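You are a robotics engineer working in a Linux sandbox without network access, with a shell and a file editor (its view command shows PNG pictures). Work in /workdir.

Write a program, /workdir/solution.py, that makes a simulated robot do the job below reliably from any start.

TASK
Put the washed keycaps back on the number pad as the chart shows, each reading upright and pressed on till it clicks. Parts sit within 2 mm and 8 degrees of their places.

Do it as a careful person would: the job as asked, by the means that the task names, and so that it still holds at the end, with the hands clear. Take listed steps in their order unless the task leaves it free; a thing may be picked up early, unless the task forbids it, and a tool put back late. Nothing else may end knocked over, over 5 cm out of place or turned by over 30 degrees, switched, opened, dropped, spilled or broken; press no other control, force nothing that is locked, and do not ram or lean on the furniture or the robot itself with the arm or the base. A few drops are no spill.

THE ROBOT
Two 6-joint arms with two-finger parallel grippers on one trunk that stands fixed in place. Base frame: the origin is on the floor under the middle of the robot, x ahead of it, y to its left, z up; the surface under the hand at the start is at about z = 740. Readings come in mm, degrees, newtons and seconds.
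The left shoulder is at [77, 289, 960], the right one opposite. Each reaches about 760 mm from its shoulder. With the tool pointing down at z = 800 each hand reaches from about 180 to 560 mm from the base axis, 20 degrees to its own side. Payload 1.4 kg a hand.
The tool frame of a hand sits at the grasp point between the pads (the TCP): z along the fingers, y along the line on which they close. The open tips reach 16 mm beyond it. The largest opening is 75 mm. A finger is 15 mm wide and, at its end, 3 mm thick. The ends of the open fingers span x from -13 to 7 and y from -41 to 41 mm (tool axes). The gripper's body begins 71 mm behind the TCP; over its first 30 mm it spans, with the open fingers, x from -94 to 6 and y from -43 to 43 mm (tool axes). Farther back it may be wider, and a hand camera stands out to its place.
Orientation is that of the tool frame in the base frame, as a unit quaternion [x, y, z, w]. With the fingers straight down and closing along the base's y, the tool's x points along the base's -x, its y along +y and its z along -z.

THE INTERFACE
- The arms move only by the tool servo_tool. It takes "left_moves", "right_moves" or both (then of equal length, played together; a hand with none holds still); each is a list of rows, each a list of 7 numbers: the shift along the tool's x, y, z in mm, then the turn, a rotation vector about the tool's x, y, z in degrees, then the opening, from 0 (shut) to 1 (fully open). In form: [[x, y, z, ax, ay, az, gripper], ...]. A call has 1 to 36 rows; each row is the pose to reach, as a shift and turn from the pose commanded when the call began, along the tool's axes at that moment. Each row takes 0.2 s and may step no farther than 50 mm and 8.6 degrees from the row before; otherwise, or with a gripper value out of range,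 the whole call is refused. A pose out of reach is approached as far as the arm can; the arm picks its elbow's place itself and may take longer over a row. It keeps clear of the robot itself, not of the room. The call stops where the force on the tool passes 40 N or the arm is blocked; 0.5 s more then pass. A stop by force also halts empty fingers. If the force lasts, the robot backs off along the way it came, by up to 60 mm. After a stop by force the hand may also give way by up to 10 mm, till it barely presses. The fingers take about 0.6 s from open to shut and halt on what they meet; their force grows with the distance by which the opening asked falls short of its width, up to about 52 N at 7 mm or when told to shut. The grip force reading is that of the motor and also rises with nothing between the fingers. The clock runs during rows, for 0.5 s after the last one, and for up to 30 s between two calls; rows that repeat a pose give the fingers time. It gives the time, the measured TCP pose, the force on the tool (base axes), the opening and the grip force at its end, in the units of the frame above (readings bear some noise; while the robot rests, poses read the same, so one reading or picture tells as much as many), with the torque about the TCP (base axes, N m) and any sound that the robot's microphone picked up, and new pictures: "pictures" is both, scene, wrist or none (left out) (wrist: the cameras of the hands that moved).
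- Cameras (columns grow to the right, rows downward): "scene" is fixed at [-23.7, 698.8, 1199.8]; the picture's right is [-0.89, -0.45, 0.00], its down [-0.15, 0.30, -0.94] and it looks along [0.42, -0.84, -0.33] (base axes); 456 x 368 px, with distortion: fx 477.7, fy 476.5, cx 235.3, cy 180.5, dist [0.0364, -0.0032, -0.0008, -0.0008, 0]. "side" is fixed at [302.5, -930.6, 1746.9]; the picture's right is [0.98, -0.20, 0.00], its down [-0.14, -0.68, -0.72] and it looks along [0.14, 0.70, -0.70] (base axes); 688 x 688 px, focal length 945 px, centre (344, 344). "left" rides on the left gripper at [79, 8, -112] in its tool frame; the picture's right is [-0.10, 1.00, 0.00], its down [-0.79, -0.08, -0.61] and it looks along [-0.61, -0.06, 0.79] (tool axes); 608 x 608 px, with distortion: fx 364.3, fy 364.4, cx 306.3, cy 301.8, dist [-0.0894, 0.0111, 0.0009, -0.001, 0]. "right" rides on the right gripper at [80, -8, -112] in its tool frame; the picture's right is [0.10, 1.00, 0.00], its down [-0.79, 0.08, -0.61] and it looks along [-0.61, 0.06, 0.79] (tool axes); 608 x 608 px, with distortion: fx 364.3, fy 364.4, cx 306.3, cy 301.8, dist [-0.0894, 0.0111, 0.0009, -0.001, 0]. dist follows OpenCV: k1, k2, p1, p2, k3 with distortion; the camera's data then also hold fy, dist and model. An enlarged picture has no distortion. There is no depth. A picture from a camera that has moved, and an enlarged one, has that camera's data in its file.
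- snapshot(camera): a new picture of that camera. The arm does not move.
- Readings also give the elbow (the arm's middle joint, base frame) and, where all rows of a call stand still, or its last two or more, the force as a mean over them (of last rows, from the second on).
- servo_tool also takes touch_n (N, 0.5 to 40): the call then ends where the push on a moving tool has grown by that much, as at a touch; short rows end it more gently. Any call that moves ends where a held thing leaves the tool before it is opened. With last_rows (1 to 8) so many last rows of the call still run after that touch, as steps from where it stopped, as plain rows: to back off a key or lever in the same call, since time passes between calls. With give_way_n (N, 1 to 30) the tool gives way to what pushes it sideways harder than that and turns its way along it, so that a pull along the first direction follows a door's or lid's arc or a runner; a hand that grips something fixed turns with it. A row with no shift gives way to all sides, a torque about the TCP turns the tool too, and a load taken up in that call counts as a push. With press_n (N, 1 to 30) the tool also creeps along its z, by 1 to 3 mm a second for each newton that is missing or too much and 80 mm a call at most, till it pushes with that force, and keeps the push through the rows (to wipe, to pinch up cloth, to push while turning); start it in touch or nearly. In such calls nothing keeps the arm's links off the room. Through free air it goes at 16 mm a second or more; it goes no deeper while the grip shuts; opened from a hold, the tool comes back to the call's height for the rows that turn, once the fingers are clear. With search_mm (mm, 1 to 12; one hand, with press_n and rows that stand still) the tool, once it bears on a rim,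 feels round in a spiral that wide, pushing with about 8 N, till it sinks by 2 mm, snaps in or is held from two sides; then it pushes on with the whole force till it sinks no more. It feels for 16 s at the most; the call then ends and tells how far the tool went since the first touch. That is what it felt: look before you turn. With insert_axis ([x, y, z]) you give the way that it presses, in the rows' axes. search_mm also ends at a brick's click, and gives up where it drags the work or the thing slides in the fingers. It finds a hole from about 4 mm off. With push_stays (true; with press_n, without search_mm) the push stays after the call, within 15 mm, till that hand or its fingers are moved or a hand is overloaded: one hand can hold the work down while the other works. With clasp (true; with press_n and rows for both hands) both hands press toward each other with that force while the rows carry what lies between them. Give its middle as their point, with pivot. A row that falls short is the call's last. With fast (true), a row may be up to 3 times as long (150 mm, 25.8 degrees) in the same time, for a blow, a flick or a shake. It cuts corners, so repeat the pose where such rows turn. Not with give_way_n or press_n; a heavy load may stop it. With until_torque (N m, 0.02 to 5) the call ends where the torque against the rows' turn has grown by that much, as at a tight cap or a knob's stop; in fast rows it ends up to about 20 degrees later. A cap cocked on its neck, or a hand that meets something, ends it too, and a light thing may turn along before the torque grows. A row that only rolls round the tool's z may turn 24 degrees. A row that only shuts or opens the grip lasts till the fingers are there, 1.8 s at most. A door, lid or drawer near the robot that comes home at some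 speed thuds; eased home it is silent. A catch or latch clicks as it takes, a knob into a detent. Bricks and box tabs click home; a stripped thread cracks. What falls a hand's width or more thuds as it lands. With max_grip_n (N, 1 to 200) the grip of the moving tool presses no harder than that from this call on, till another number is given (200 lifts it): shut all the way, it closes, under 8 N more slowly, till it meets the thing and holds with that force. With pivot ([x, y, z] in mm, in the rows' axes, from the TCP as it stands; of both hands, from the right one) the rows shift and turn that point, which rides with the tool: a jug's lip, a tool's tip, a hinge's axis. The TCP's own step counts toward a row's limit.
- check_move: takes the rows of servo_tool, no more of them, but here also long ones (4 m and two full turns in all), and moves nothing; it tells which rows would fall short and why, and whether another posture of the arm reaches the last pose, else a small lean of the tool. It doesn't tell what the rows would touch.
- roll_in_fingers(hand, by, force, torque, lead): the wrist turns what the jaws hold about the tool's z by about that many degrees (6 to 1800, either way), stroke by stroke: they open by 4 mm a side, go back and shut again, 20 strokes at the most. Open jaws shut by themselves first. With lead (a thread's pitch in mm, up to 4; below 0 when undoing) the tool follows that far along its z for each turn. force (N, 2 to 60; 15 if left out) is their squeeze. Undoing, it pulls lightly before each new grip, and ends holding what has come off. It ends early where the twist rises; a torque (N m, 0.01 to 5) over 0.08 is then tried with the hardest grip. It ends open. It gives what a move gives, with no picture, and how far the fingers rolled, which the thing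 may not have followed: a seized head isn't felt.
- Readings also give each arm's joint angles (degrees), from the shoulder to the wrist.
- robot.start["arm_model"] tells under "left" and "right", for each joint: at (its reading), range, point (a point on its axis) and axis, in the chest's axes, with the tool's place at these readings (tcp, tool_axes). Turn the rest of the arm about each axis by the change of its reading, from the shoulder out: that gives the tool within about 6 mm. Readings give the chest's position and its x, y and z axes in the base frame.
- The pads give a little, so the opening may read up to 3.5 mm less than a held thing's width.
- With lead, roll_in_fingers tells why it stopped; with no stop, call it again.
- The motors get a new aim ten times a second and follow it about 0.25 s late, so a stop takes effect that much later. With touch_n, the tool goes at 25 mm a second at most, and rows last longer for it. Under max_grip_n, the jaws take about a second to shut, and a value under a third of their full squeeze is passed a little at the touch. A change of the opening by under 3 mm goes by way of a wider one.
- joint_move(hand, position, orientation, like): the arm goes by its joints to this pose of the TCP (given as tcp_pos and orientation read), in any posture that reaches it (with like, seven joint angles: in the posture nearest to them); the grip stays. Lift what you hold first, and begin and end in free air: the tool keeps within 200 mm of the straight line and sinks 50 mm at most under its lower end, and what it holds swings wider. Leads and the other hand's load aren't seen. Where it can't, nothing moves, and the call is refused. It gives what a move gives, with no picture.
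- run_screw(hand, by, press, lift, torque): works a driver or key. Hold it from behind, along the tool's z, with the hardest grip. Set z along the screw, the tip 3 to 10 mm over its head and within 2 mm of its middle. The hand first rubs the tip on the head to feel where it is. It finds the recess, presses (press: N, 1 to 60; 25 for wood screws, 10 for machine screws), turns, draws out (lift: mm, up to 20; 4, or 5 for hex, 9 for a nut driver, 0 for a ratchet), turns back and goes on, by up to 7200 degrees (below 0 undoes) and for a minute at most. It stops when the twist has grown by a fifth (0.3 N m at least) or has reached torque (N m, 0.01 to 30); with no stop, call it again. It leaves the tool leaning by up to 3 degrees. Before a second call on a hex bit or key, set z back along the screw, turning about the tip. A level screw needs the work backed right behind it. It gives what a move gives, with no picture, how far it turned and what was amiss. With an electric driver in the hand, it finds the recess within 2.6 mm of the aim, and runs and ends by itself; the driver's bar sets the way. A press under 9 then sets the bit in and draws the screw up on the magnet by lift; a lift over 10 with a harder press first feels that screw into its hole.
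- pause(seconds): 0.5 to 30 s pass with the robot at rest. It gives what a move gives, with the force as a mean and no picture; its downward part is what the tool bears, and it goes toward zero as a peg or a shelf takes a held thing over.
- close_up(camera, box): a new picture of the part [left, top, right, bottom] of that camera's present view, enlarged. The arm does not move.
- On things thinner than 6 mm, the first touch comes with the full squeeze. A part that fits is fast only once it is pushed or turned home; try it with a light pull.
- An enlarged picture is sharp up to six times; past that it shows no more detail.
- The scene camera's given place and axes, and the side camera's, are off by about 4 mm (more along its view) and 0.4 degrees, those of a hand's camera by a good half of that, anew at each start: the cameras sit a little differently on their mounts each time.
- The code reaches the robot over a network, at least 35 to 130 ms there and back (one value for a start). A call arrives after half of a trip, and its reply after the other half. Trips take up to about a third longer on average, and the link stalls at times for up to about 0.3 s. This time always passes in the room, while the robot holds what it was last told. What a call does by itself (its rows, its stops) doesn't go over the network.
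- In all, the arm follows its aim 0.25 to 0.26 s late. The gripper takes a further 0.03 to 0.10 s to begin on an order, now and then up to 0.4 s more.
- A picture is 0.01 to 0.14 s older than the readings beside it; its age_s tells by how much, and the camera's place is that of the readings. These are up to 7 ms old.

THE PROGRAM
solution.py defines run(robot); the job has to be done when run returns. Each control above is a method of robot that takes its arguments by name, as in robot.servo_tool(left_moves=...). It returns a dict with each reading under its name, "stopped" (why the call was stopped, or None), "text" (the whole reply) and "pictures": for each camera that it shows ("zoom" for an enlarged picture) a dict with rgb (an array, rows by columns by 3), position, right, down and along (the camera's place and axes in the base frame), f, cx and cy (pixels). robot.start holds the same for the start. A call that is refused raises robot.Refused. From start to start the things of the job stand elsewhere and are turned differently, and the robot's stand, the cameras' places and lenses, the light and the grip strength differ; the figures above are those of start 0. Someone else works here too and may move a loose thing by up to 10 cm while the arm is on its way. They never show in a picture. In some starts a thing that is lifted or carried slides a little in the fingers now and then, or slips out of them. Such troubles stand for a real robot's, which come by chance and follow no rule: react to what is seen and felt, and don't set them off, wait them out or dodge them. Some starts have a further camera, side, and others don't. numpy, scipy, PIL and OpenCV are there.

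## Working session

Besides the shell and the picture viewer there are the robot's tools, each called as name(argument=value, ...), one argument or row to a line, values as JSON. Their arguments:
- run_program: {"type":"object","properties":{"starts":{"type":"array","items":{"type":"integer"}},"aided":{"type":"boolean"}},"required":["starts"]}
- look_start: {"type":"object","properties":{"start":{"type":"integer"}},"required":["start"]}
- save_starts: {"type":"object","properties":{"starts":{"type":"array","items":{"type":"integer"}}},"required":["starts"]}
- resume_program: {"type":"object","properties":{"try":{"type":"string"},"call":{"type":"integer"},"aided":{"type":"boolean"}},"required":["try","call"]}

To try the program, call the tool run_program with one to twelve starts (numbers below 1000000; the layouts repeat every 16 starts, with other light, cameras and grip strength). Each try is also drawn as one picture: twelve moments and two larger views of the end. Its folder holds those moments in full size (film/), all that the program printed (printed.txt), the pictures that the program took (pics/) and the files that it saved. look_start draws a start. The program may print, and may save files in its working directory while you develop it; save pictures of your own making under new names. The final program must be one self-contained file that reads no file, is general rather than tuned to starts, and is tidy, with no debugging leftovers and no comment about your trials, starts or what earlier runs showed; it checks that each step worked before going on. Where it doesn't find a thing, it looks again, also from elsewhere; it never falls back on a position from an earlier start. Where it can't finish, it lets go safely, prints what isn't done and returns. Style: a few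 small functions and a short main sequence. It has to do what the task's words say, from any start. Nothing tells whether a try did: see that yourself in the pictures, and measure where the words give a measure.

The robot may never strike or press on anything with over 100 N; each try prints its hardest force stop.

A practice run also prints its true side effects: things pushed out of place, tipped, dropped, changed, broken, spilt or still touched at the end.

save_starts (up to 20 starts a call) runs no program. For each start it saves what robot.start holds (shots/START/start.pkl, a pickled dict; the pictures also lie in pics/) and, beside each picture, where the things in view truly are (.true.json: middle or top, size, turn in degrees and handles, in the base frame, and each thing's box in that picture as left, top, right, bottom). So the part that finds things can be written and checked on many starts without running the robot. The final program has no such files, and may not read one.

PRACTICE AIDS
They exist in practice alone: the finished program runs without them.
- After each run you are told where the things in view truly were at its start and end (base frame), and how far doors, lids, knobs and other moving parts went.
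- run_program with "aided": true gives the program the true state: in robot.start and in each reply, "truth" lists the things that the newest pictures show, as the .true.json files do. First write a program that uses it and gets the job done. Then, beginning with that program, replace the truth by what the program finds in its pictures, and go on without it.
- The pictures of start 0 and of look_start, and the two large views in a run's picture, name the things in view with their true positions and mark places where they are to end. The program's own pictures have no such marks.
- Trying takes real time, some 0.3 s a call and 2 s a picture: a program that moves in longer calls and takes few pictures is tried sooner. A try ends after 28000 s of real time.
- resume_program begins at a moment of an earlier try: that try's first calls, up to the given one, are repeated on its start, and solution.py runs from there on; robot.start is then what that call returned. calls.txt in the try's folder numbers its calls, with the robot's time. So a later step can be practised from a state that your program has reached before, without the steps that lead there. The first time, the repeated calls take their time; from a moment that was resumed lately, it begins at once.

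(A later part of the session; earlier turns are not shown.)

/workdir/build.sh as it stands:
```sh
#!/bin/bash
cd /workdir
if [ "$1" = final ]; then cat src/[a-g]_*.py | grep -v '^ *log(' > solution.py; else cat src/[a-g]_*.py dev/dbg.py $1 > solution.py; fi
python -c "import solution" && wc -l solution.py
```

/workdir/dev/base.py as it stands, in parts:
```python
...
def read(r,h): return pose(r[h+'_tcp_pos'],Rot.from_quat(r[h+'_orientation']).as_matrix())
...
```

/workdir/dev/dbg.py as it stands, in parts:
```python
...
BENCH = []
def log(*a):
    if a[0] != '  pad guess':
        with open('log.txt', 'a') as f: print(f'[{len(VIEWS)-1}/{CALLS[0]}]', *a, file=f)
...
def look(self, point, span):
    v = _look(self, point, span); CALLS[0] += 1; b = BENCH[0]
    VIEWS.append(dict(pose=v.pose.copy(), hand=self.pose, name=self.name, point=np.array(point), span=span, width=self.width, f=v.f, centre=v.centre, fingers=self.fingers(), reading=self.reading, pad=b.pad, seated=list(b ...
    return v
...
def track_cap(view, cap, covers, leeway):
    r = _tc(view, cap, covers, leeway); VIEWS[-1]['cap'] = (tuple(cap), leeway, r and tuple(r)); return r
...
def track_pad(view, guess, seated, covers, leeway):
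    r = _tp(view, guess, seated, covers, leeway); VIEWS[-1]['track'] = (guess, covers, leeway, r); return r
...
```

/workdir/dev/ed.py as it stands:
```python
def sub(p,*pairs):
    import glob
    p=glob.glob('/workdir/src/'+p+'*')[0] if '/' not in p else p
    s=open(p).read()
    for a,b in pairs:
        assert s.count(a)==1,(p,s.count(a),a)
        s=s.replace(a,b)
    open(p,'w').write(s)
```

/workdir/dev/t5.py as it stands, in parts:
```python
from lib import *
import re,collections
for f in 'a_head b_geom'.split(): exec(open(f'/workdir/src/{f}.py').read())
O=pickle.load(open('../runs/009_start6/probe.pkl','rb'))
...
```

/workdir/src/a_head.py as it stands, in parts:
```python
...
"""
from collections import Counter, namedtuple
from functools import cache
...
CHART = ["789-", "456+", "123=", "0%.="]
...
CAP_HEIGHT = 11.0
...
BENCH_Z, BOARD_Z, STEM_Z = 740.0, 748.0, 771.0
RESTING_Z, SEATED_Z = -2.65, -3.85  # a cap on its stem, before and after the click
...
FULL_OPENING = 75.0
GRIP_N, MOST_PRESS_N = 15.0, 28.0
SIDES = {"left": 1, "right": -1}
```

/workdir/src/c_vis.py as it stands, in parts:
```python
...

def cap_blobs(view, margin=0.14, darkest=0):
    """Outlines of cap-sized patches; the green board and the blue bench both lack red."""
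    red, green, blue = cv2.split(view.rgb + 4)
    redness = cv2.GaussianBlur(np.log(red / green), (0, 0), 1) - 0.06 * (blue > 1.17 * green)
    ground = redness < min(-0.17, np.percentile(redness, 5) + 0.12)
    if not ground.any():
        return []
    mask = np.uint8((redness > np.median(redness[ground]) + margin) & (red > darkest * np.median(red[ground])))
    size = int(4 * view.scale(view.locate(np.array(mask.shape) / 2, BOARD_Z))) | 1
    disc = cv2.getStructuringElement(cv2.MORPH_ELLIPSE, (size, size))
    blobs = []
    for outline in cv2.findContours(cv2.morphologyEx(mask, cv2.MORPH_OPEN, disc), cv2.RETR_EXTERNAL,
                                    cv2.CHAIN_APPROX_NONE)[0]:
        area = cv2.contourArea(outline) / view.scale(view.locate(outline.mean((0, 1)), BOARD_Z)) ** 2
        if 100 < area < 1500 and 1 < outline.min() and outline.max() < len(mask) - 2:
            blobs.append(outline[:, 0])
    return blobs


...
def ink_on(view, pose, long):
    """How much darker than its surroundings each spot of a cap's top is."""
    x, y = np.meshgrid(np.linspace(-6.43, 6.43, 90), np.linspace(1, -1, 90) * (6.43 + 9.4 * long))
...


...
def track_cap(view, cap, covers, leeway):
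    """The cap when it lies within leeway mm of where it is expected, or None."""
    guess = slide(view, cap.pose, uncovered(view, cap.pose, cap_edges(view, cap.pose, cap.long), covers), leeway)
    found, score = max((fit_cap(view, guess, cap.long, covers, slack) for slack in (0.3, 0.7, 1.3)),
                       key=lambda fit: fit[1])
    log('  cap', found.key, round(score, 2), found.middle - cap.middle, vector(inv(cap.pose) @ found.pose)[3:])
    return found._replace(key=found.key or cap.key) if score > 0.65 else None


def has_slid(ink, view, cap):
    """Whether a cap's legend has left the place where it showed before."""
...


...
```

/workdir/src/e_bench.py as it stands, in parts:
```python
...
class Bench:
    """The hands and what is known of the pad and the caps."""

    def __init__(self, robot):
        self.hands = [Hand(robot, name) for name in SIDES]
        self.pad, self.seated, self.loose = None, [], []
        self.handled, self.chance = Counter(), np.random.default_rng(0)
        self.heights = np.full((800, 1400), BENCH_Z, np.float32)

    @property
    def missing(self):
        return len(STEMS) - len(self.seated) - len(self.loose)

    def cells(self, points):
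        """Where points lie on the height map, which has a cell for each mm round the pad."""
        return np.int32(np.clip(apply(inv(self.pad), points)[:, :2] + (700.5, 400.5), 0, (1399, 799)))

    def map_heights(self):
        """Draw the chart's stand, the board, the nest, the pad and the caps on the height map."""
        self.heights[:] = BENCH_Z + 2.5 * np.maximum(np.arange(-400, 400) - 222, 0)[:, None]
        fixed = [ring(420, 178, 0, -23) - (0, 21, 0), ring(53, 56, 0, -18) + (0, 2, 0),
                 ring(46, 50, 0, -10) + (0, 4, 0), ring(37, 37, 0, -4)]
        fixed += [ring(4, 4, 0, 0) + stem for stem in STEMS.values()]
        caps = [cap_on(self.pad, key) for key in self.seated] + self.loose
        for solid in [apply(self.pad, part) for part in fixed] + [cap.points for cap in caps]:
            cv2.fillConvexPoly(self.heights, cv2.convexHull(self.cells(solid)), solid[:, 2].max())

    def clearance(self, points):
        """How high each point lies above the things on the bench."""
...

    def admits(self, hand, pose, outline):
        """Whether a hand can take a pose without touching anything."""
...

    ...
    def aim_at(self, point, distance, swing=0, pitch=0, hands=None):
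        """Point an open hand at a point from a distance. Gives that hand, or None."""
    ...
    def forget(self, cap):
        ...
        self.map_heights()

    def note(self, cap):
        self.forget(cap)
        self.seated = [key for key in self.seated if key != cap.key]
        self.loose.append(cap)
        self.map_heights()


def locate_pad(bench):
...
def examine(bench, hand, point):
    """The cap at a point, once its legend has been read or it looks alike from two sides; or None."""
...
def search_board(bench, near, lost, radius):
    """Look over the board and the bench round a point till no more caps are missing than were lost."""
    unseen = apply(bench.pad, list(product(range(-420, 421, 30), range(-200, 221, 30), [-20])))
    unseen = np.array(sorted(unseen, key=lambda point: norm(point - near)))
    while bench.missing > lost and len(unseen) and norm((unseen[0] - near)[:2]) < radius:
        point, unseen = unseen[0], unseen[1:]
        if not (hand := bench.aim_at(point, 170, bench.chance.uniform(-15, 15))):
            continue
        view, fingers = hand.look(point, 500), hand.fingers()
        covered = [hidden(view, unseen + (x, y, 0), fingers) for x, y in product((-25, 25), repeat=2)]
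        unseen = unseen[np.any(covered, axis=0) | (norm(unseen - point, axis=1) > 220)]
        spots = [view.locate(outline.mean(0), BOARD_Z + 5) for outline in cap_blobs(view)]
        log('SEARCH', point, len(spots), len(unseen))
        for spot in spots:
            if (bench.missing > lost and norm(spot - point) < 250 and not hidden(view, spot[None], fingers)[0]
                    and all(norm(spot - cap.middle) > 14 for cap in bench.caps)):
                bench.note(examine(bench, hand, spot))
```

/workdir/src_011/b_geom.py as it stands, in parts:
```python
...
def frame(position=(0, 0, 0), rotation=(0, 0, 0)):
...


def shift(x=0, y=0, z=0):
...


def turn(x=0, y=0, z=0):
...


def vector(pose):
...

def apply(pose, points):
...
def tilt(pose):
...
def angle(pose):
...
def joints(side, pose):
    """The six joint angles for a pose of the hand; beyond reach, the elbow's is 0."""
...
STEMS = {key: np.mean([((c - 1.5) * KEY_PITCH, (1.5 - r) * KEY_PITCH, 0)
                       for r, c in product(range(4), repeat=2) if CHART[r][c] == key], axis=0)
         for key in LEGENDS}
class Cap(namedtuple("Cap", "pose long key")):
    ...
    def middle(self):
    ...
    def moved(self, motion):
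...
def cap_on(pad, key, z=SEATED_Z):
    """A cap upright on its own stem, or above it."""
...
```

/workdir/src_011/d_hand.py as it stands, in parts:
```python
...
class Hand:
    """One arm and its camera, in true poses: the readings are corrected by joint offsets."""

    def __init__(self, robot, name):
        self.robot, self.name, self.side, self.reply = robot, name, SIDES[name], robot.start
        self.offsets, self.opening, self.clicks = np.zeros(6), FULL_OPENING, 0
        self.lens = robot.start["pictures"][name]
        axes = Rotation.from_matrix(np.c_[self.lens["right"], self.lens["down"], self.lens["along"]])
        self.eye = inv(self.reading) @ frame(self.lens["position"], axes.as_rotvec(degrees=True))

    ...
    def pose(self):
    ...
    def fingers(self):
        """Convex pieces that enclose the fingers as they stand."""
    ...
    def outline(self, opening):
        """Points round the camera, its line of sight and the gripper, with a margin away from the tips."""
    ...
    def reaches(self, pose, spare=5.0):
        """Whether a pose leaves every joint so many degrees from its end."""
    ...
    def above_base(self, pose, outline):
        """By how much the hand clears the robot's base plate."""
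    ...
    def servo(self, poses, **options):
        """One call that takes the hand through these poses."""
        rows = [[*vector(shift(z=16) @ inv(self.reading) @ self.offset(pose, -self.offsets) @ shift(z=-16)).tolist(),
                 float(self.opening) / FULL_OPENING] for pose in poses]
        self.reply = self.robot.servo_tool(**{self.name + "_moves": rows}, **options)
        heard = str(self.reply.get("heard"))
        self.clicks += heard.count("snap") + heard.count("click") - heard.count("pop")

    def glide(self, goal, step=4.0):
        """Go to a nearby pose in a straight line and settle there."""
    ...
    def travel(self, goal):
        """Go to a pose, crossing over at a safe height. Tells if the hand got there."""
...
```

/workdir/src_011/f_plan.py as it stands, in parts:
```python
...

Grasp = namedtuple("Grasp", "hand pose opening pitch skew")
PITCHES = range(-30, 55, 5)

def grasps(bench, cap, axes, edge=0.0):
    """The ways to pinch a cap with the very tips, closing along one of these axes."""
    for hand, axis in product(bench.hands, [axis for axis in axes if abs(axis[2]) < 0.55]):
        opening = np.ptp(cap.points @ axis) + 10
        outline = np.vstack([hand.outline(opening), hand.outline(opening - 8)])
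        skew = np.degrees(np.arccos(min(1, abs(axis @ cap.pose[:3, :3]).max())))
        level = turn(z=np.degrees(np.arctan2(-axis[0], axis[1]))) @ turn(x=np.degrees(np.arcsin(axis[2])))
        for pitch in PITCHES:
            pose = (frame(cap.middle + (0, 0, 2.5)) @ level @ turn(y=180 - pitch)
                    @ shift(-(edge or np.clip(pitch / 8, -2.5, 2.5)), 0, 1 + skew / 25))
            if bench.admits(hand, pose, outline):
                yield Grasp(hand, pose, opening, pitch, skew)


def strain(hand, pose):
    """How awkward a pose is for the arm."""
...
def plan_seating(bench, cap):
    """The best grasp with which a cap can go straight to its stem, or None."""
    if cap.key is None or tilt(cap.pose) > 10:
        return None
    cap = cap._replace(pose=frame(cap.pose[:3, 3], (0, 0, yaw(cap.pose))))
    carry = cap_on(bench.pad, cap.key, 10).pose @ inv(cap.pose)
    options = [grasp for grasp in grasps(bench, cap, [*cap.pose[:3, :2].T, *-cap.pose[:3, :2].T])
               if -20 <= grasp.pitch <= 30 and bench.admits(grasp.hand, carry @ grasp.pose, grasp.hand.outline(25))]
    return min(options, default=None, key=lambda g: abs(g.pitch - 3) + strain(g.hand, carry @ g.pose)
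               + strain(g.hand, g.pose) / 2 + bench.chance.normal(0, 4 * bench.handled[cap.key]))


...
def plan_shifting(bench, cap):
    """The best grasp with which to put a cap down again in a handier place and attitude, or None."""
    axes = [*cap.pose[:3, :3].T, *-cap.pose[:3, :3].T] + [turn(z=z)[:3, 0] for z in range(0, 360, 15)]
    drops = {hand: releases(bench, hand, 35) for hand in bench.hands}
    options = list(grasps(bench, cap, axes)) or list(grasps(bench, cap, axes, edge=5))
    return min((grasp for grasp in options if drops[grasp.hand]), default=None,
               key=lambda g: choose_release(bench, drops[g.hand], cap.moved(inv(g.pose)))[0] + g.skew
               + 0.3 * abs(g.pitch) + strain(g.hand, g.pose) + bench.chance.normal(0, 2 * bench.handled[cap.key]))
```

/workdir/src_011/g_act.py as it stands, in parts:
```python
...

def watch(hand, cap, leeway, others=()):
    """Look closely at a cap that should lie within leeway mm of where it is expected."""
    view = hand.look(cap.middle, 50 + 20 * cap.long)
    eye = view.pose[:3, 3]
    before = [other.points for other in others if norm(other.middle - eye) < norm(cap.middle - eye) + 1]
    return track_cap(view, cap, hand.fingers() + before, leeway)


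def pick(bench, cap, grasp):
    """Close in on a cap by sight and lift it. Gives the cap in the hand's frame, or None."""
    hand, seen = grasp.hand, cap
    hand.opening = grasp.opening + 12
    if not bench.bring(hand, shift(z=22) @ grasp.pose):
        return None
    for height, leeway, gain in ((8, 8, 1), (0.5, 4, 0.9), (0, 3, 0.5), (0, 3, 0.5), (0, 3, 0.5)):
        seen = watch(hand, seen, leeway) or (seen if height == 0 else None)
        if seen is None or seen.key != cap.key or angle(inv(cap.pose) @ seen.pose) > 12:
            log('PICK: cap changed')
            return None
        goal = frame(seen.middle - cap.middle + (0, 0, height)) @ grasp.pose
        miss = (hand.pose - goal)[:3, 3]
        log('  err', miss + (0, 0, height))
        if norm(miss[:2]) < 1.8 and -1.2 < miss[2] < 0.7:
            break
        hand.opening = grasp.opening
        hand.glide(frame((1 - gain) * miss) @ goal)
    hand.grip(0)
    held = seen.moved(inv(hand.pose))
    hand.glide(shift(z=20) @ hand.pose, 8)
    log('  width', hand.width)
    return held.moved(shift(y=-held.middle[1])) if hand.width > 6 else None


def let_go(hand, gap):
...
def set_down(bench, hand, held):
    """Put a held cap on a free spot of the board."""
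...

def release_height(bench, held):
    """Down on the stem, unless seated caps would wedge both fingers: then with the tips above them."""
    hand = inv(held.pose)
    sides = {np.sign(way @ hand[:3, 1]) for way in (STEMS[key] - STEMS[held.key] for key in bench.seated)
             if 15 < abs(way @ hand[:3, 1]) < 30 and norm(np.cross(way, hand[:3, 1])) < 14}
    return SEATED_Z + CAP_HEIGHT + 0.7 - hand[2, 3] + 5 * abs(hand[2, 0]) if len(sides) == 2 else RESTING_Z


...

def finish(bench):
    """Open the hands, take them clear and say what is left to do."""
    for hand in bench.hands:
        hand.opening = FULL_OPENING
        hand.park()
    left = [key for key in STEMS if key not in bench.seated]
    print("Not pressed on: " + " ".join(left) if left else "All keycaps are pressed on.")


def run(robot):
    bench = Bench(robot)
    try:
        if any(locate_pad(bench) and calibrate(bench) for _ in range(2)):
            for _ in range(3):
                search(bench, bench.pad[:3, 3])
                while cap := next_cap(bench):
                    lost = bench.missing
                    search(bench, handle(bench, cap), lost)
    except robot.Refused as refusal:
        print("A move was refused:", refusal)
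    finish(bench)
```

```bash
cd /workdir/dev; cat >> ../src/e_bench.py <<'E'


def search_pad(bench, near, lost, radius):
    """Look likewise for caps that lie loose on the pad or against it."""
    spots = apply(bench.pad, list(product(range(-60, 61, 24), range(-58, 63, 24), [0])))
    spots[:, 2] += 6 - bench.clearance(spots)
    swing = bench.chance.uniform(-60, 60)
    for spot in sorted(spots, key=lambda spot: norm(spot - near)):
        if bench.missing > lost and norm((spot - near)[:2]) < radius:
            hand = bench.aim_at((spot + bench.pad[:3, 3]) / 2, 80, swing)
            bench.note(hand and examine(bench, hand, spot))


def search(bench, near, lost):
    """Find a cap again that was last near a point, in ever wider circles."""
    for radius in (30, 100, 900):
        search_board(bench, near, lost, radius + 60)
        search_pad(bench, near, lost, radius)


E
python - <<'E'
from ed import sub
sub('e_',('''    def cells(self, points):''','''    @property
    def caps(self):
        return [cap_on(self.pad, key) for key in self.seated] + self.loose

    def cells(self, points):'''),
('''        caps = [cap_on(self.pad, key) for key in self.seated] + self.loose
''',''),('[cap.points for cap in caps]','[cap.points for cap in self.caps]'),
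('''        self.forget(cap)
        self.seated = [key for key in self.seated if key != cap.key]
        self.loose.append(cap)
        self.map_heights()
''','''        if cap:
            self.forget(cap)
            self.seated.discard(cap.key)
            self.loose.append(cap)
            self.map_heights()
'''),
('''        self.hands = [Hand(robot, name) for name in SIDES]
        self.pad, self.seated, self.loose = None, [], []
        self.handled, self.chance = Counter(), np.random.default_rng(0)
''','''        self.handled, self.sounds, self.chance = Counter(), Counter(), np.random.default_rng(0)
        self.hands = [Hand(robot, name, self.sounds) for name in SIDES]
        self.pad, self.seated, self.loose = None, set(), []
'''))
sub('d_',('''    def __init__(self, robot, name):''','''    def __init__(self, robot, name, sounds):'''),
('''self.offsets, self.opening, self.clicks = np.zeros(6), FULL_OPENING, 0''','''self.offsets, self.opening, self.sounds = np.zeros(6), FULL_OPENING, sounds'''),
('''        heard = str(self.reply.get("heard"))
        self.clicks += heard.count("snap") + heard.count("click") - heard.count("pop")
''','''        self.sounds.update(re.findall("snap|pop", str(self.reply.get("heard"))))
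'''))
sub('a_',('from collections','import re\nfrom collections'))
sub('c_',('def cap_blobs(view, margin=0.14, darkest=0):','def cap_blobs(view):'),
('np.uint8((redness > np.median(redness[ground]) + margin) & (red > darkest * np.median(red[ground])))','np.uint8(redness > np.median(redness[ground]) + 0.14)'),
('if score > 0.65 else None','if score > 0.53 else None'))
sub('f_',('"hand pose opening pitch skew"','"hand pose opening pitch flaw"'),
('''            pose = (frame(cap.middle + (0, 0, 2.5)) @ level @ turn(y=180 - pitch)
                    @ shift(-(edge or np.clip(pitch / 8, -2.5, 2.5)), 0, 1 + skew / 25))
            if bench.admits(hand, pose, outline):
                yield Grasp(hand, pose, opening, pitch, skew)
''','''            pose = (frame(cap.middle + (0, 0, 1.5 + abs(pitch) / 50)) @ level @ turn(y=180 - pitch)
                    @ shift(-(edge or np.clip(pitch / 8, -2.5, 2.5)), 0, 1 + skew / 25))
            lift = max(0, 0.6 - bench.clearance(apply(pose, outline)).min())
            if lift < most_lift and bench.admits(hand, shift(z=lift) @ pose, outline):
                yield Grasp(hand, shift(z=lift) @ pose, opening, pitch, skew + 10 * lift + 6 * abs(edge))
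'''),
('def grasps(bench, cap, axes, edge=0.0):','def grasps(bench, cap, axes, edge=0, most_lift=1):'),
('''               if -20 <= grasp.pitch <= 30 and bench.admits(grasp.hand, carry @ grasp.pose, grasp.hand.outline(25))]''',
'''               if -20 <= grasp.pitch <= 30 and bench.admits(grasp.hand, carry @ grasp.pose, grasp.hand.outline(25))
               and all(grasp.hand.reaches(carry @ grasp.pose @ turn(x=roll), 1) for roll in (-3, 3))]'''),
('''               + strain(g.hand, g.pose) / 2 +''','''               + strain(g.hand, g.pose) / 2 + g.flaw +'''),
('''    options = list(grasps(bench, cap, axes)) or list(grasps(bench, cap, axes, edge=5))
''','''    options = [grasp for edge in (0, 5, -5) for grasp in grasps(bench, cap, axes, edge, 3)]
'''),('+ g.skew','+ g.flaw'))
s=open('../src/g_act.py').read()
a=s.index('def release_height'); b=s.index('def finish')
s=s[:a]+'''def release_point(bench, held):
    """Where to let go, from the stem: down on it, unless seated caps would wedge both fingers."""
    hand = inv(held.pose)
    sides = {np.sign(way @ hand[:3, 1]) for way in (STEMS[key] - STEMS[held.key] for key in bench.seated)
             if 15 < abs(way @ hand[:3, 1]) < 30 and norm(np.cross(way, hand[:3, 1])) < 14}
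    tips_clear = SEATED_Z + CAP_HEIGHT + 0.7 - hand[2, 3] + 5 * abs(hand[2, 0])
    return np.r_[-0.3 * sum(sides) * hand[:2, 1], tips_clear if len(sides) == 2 else RESTING_Z]


def insert(bench, hand, held, ink):
    """Lower a held cap on to its stem by sight. Tells if it got there without shifting in the fingers."""
    pad, hover = bench.pad, cap_on(bench.pad, held.key, 16).pose @ inv(held.pose)
    if not (hand.reaches(hover, 0) and hand.travel(hover)):
        return False
    release, height = release_point(bench, held), 16
    for leeway in [6] + [3] * 13:
        cap = held.moved(hand.pose)
        view = hand.look(cap.middle, 95)
        pad = track_pad(view, frame((pad - bench.pad)[:3, 3]) @ bench.pad, bench.seated, hand.fingers() + [cap.points], leeway)
        if pad is None or has_slid(ink, view, cap):
            log('NO PAD' if pad is None else 'SLID')
            return False
        miss = apply(inv(pad), cap.pose[:3, 3]) - STEMS[held.key] - release * (1, 1, 0)
        log('  miss', miss, vector(inv(pad) @ cap.pose)[3:], hand.push, release)
        if height == release[2] and norm(miss[:2]) < 1.3 and miss[2] < max(2.5, height + 1.5):
            return True
        if hand.push > 6 and miss[2] > 4:
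            log('BLOCKED')
            return False
        if miss[2] > 13 or miss[2] > 6 and norm(miss[:2]) > 1.6:
            height = 10
        else:
            height = release[2] if miss[2] < 6 and norm(miss[:2]) < 0.9 else 3
        kept = 0.4 * miss * (miss[2] < 13) * (1, 1, 0)
        hand.glide(cap_on(pad @ frame(kept + release * (1, 1, 0)), held.key, height).pose @ inv(held.pose), 2.5)
    return False


def press(hand, cap):
    """Push on a cap with the shut fingertips till it clicks, stands firm or they begin to skid."""
    top = frame(apply(cap.pose, (0, 0, CAP_HEIGHT)) - apply(hand.pose, (np.clip(-30 * hand.pose[2, 0], -4, 4), 0, 0))) @ hand.pose
    hand.opening, snaps = 3, hand.sounds["snap"]
    hand.glide(shift(z=6) @ top)
    for pushed in range(10, 36, 5):
        hand.glide(shift(z=-10) @ top if pushed == 10 else shift(z=-5) @ hand.pose, 2.5)
        log('  press', pushed, (hand.pose - top)[:3, 3], hand.push)
        if hand.sounds["snap"] > snaps or hand.push > MOST_PRESS_N or norm((hand.pose - top)[:2, 3]) > 5:
            break
    hand.glide(shift(z=pushed + 15) @ hand.pose, 10)


def fasten(bench, key, hands=None):
    """Press a cap if it is seen to sit upright on its own stem. Tells if it sat there."""
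    expected = cap_on(bench.pad, key).middle
    for swing in (0, 40, -40):
        if hand := bench.aim_at(expected, 35, swing, hands=hands):
            view = hand.look(expected, 95)
            if (pad := track_pad(view, bench.pad, bench.seated | {key}, hand.fingers(), 6)) is None:
                continue
            place = cap_on(pad, key, RESTING_Z)
            cap = track_cap(view, place, hand.fingers() + before(view, place, [cap_on(pad, k) for k in bench.seated - {key}]), 2)
            if cap and cap.key == key and norm(cap.middle - place.middle) < 4 and angle(inv(place.pose) @ cap.pose) < 12:
                press(hand, place)
                return True
    return False


def seat(bench, key, snaps, hands=None):
    """Press a cap on; it counts as seated if more than so many clicks have been heard then."""
    if fasten(bench, key, hands) and bench.sounds["snap"] > snaps:
        bench.seated.add(key)
    log('SEATED' if key in bench.seated else 'NOT SEATED', key)
    bench.map_heights()


def mend(bench, near):
    """If a seated cap was heard to pop, press them again, the nearest first, till it has clicked."""
    target = bench.sounds["snap"] + bench.sounds.pop("pop", 0)
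    for key in sorted(bench.seated, key=lambda key: norm(cap_on(bench.pad, key).middle - near)):
        if bench.sounds["snap"] < target and not fasten(bench, key):
            log('UNSEATED', key)
            bench.seated.remove(key)
            target -= 1
    bench.map_heights()


def carry(bench, cap, grasp, direct):
    """Take a cap to its stem or, failing that, to a free spot. Gives where it left the fingers."""
    hand, snaps = grasp.hand, bench.sounds["snap"]
    if (held := pick(bench, cap, grasp)) is None:
        return cap.middle
    view = hand.look(apply(hand.pose, held.middle), 50 + 20 * cap.long)
    seen = track_cap(view, held.moved(hand.pose), hand.fingers(), 4)
    held = seen.moved(inv(hand.pose)) if seen else held
    log('  held', vector(held.pose)[:3])
    if seen and direct and insert(bench, hand, held, ink_on(view, seen.pose, seen.long)):
        let_go(hand, 4.5)
        seat(bench, cap.key, snaps, [hand])
        return cap_on(bench.pad, cap.key).middle
    if hand.width > 6:
        set_down(bench, hand, held)
    return hand.pose[:3, 3]


def handle(bench, cap):
    """Bring a cap a step nearer to being seated. Gives where it was last."""
    bench.forget(cap)
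    bench.handled[cap.key] += 1
    offset = vector(inv(cap_on(bench.pad, cap.key).pose) @ cap.pose) if cap.key else None
    if cap.key and norm(offset[:3]) < 7 and norm(offset[3:]) < 12:
        seat(bench, cap.key, bench.sounds["snap"])
    if cap.key in bench.seated:
        return cap.middle
    direct = None if askew(cap) else plan_seating(bench, cap)
    grasp = direct or plan_shifting(bench, cap)
    log('HANDLE', cap.key, cap.middle, round(tilt(cap.pose)), 'direct' if direct else 'shift', grasp and (grasp.hand.name, np.round(grasp[2:]), joints(grasp.hand.side, grasp.pose).round()))
    return carry(bench, cap, grasp, bool(direct)) if grasp else cap.middle


def askew(cap):
    """Whether a cap doesn't simply stand on the board or the bench."""
    return cap.key is None or tilt(cap.pose) > 10 or cap.middle[2] > BOARD_Z + 12


def next_cap(bench):
    """Caps that need righting come first; then row by row, so that a finger always has room."""
    def rank(cap):
        return bench.handled[cap.key] // 10, -1 if askew(cap) else "".join(CHART).rindex(cap.key)

    return min((cap for cap in bench.loose if bench.handled[cap.key] < 30), key=rank, default=None)


'''+s[b:]
open('../src/g_act.py','w').write(s)
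sub('f_',('''    if cap.key is None or tilt(cap.pose) > 10:
        return None
''',''),('4 * bench.handled[cap.key]','min(bench.handled[cap.key], 4) * 2'),('2 * bench.handled[cap.key]','min(bench.handled[cap.key], 4) * 2'))
sub('g_',('''def watch(hand, cap, leeway, others=()):
    """Look closely at a cap that should lie within leeway mm of where it is expected."""
    view = hand.look(cap.middle, 50 + 20 * cap.long)
    eye = view.pose[:3, 3]
    before = [other.points for other in others if norm(other.middle - eye) < norm(cap.middle - eye) + 1]
    return track_cap(view, cap, hand.fingers() + before, leeway)
''','''def before(view, cap, others):
    """The shapes of the other caps that may hide a part of this one."""
    eye = view.pose[:3, 3]
    return [other.points for other in others if norm(other.middle - eye) < norm(cap.middle - eye) + 1]
'''),
('''        seen = watch(hand, seen, leeway) or (seen if height == 0 else None)
''','''        view = hand.look(seen.middle, 50 + 20 * cap.long)
        covers = hand.fingers() + before(view, seen, bench.caps)
        seen = track_cap(view, seen, covers, leeway) or (seen if height == 0 else None)
'''),
('''            for _ in range(3):
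                search(bench, bench.pad[:3, 3])
                while cap := next_cap(bench):
                    lost = bench.missing
                    search(bench, handle(bench, cap), lost)
''','''            for _ in range(2):
                search_board(bench, bench.pad[:3, 3], 0, 900)
            for _ in range(3):
                search(bench, bench.pad[:3, 3], 0)
                while cap := next_cap(bench):
                    lost = bench.missing
                    near = handle(bench, cap)
                    search(bench, near, lost)
                    mend(bench, near)
'''))
E
sed -i 's/^def log(\*a):/import time\nT0 = time.time()\ndef log(*a):/' dbg.py; cd ..; ./build.sh; cat dev/t6.py
```

```text
1083 solution.py
from lib import *
import time,types
exec(source())
for s in map(int,sys.argv[1:]):
    T=truth(s);b=Bench(types.SimpleNamespace(start=pickle.load(open(f'/workdir/shots/{s}/start.pkl','rb'))))
    B=T.get('green work board') or T['number pad'];b.pad=frame((*B['centre'][:2],771),(0,0,B['yaw']))@shift(y=21.5 if 'board' in B['name'] else -3.5)
    for n,t in T.items():
        if 'keycap' in n:
            b.loose.append(Cap(frame(t['centre'],-t['tilt']*b.pad[:3,0])@turn(z=t['yaw'])@shift(z=-5.5),'enter' in n,NAMES[n.split()[0]] if t['tilt']<60 else None))
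    print('=====',s,b.pad[:2,3],len(b.loose));out=''
    for cap in list(b.loose):
        b.forget(cap);t0=time.time();g=plan_seating(b,cap)
        if g: out+=f' {cap.key}{g.hand.name[0]}{g.pitch}'
        else:
            g=plan_shifting(b,cap)
            if g:
                held=cap.moved(inv(g.pose));r=choose_release(b,releases(b,g.hand,35),held)[1]
                c2=held.moved(r);g2=plan_seating(b,c2)
            print('  shift',cap.key,cap.middle,round(tilt(cap.pose)),g and (g.hand.name,g.pitch,round(g.skew),joints(g.hand.side,g.pose).round(),r[:2,3],round(180-tilt(r)),round(tilt(c2.pose)),g2 and g2.pitch),round(time.time()-t0,1))
        b.note(cap)
    print(out)
```

```bash
cd /workdir/dev; python - <<'E'
from ed import sub
sub('e_',('''                    and all(norm(spot - cap.middle) > 14 for cap in bench.caps)):''','''                    and bench.clearance(spot[None])[0] > -2 and all(norm(spot - cap.middle) > 14 for cap in bench.loose)):'''))
sub('/workdir/dev/t6.py',('g=plan_seating(b,cap)\n','g=None if askew(cap) else plan_seating(b,cap)\n'),('g2=plan_seating(b,c2)','g2=None if askew(c2) else plan_seating(b,c2)'),('g.skew','g.flaw'))
E
(python t6.py 7 8 > /tmp/a.txt & python t6.py 5 14 11 >/tmp/b.txt; wait); cat /tmp/a.txt /tmp/b.txt | sed 's/array//g'; cd ..; ./build.sh
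```

```text
===== 7 [ 475.5 -100. ] 15
  shift None [ 660. -195.  745.] 180 ('right', 45, 0, ([ 13.,  60.,  60.,  16., -13.,  14.]), ([330.,  10.]), 30, 105, None) 2.2
  shift 0 [ 640. -146.  750.] 44 ('right', 40, 0, ([ 21.,  68.,  40.,  40., -27.,  21.]), ([ 380., -240.]), 50, 33, None) 2.1
 7r-5 8r0 9r25 -r30 4r10 5r10 6r5 1r5 2r10 3r5 =r5 %l25 .r5
===== 8 [512.53 -18.53] 15
  shift 7 [596. 129. 753.] 0 ('left', 30, 0, ([-15.,  60.,  50.,  43., -14.,  26.]), ([310., -20.]), 30, 0, 30) 2.7
  shift 8 [571. 208. 753.] 0 ('left', 25, 0, ([ -7.,  58.,  52.,  55., -20.,  53.]), ([310., -20.]), 25, 0, 25) 2.6
  shift - [550.  52. 753.] 0 ('left', 25, 0, ([-28.,  60.,  50.,  46.,   7., -14.]), ([310., -20.]), 25, 0, 0) 2.1
  shift 5 [523. 131. 753.] 0 ('left', 15, 0, ([-20.,  56.,  55.,  57.,  -9.,  35.]), ([310., -20.]), 15, 0, 25) 2.4
  shift 6 [447. 192. 753.] 0 ('left', 0, 0, ([-10.,  46.,  76.,  58.,   0., -58.]), ([310., -20.]), 0, 0, 20) 2.5
  shift + [427. 123. 753.] 0 ('left', 0, 0, ([-32.,  45.,  77.,  58.,  -0.,  69.]), ([310., -20.]), 0, 0, 0) 2.7
  shift 1 [390.  12. 753.] 0 ('left', 0, 0, ([-47.,  50.,  68.,  62.,  -0.,  77.]), ([310., -20.]), 0, 0, 25) 2.9
  shift 2 [ 604. -160.  750.] 46 ('right', 20, 0, ([12., 60., 51., 44., -3., 44.]), ([330., -70.]), 50, 14, None) 1.6
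  shift 0 [414. -50. 753.] 0 ('right', 0, 0, ([30., 53., 63., 64., -0., 55.]), ([330., -70.]), 0, 0, 20) 2.9
  shift . [ 510. -248.  752.] 39 ('right', 30, 0, ([ -3.,  39., 100.,   7.,  22.,  17.]), ([330., -70.]), 50, 9, 20) 2.0
 9r20 4r30 3r-20 =l20 %r25
===== 5 [375.5  -0. ] 15
  shift 4 [539. -92. 750.] 41 ('right', 20, 0, ([22., 57., 56., 46.,  0., 16.]), ([ 320., -110.]), 50, 11, None) 1.9
  shift 5 [180. 114. 753.] 0 ('left', -30, 44, ([-31.,  38., 109.,  54., -21., -42.]), ([310., 110.]), 30, 0, 5) 2.7
 7l5 8r20 9l10 -l5 6r5 +r-15 1l0 2l5 3r5 =r5 0l5 %r5 .r5
===== 14 [425.5 -50. ] 15
  shift None [597.  -8. 748.] 99 ('right', 30, 0, ([27., 66., 43., 37., -2., 33.]), ([310., -70.]), 50, 79, None) 1.7
  shift - [594.  66. 749.] 31 ('left', 35, 0, ([-19.,  61.,  54.,  30., -16.,  -3.]), ([310.,  70.]), 50, 13, None) 1.8
  shift = [585. 159. 753.] 22 ('left', 30, 0, ([ -8.,  62.,  48.,  49., -25.,  21.]), ([310.,  70.]), 40, 7, 5) 2.7
 7r5 8r5 4r5 5l20 6r25 +r10 1r5 2r5 3r20 0r15 %r5 .r5
===== 11 [ 375.5 -100. ] 15
  shift 7 [ 545. -131.  745.] 0 ('right', 20, 0, ([19., 56., 58., 46., -3.,  7.]), ([ 380., -240.]), 20, 0, 5) 2.3
  shift . [537.  69. 751.] 33 ('left', 25, 0, ([-19.,  58.,  57.,  42., -19.,   1.]), ([310.,  70.]), 50, 4, 5) 2.6
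 8r0 9r5 -r5 4r5 5r5 6r5 +r5 1r5 2l10 3r5 =r5 0r5 %l5
1083 solution.py
```

```bash
cd /workdir/dev; python - <<'E'
from ed import sub
sub('f_',('''lift = max(0, 0.6 - bench.clearance(apply(pose, outline)).min())''','''lift = max(0, 0.6 - bench.clearance(apply(pose, outline)).min(), 0.1 - hand.above_base(pose, outline))'''))
E
python t6.py 5 | sed 's/array//g'; cd ..; ./build.sh
```

```text
===== 5 [375.5  -0. ] 15
  shift 4 [539. -92. 750.] 41 ('right', 20, 0, ([22., 57., 56., 46.,  0., 16.]), ([ 320., -110.]), 50, 11, None) 3.2
  shift 5 [180. 114. 753.] 0 ('left', -30, 44, ([-31.,  38., 109.,  54., -21., -42.]), ([310., 110.]), 30, 0, 5) 3.2
 7l5 8r20 9l10 -l5 6r5 +r-15 1l0 2l5 3r5 =r5 0l5 %r5 .r5
1083 solution.py
```

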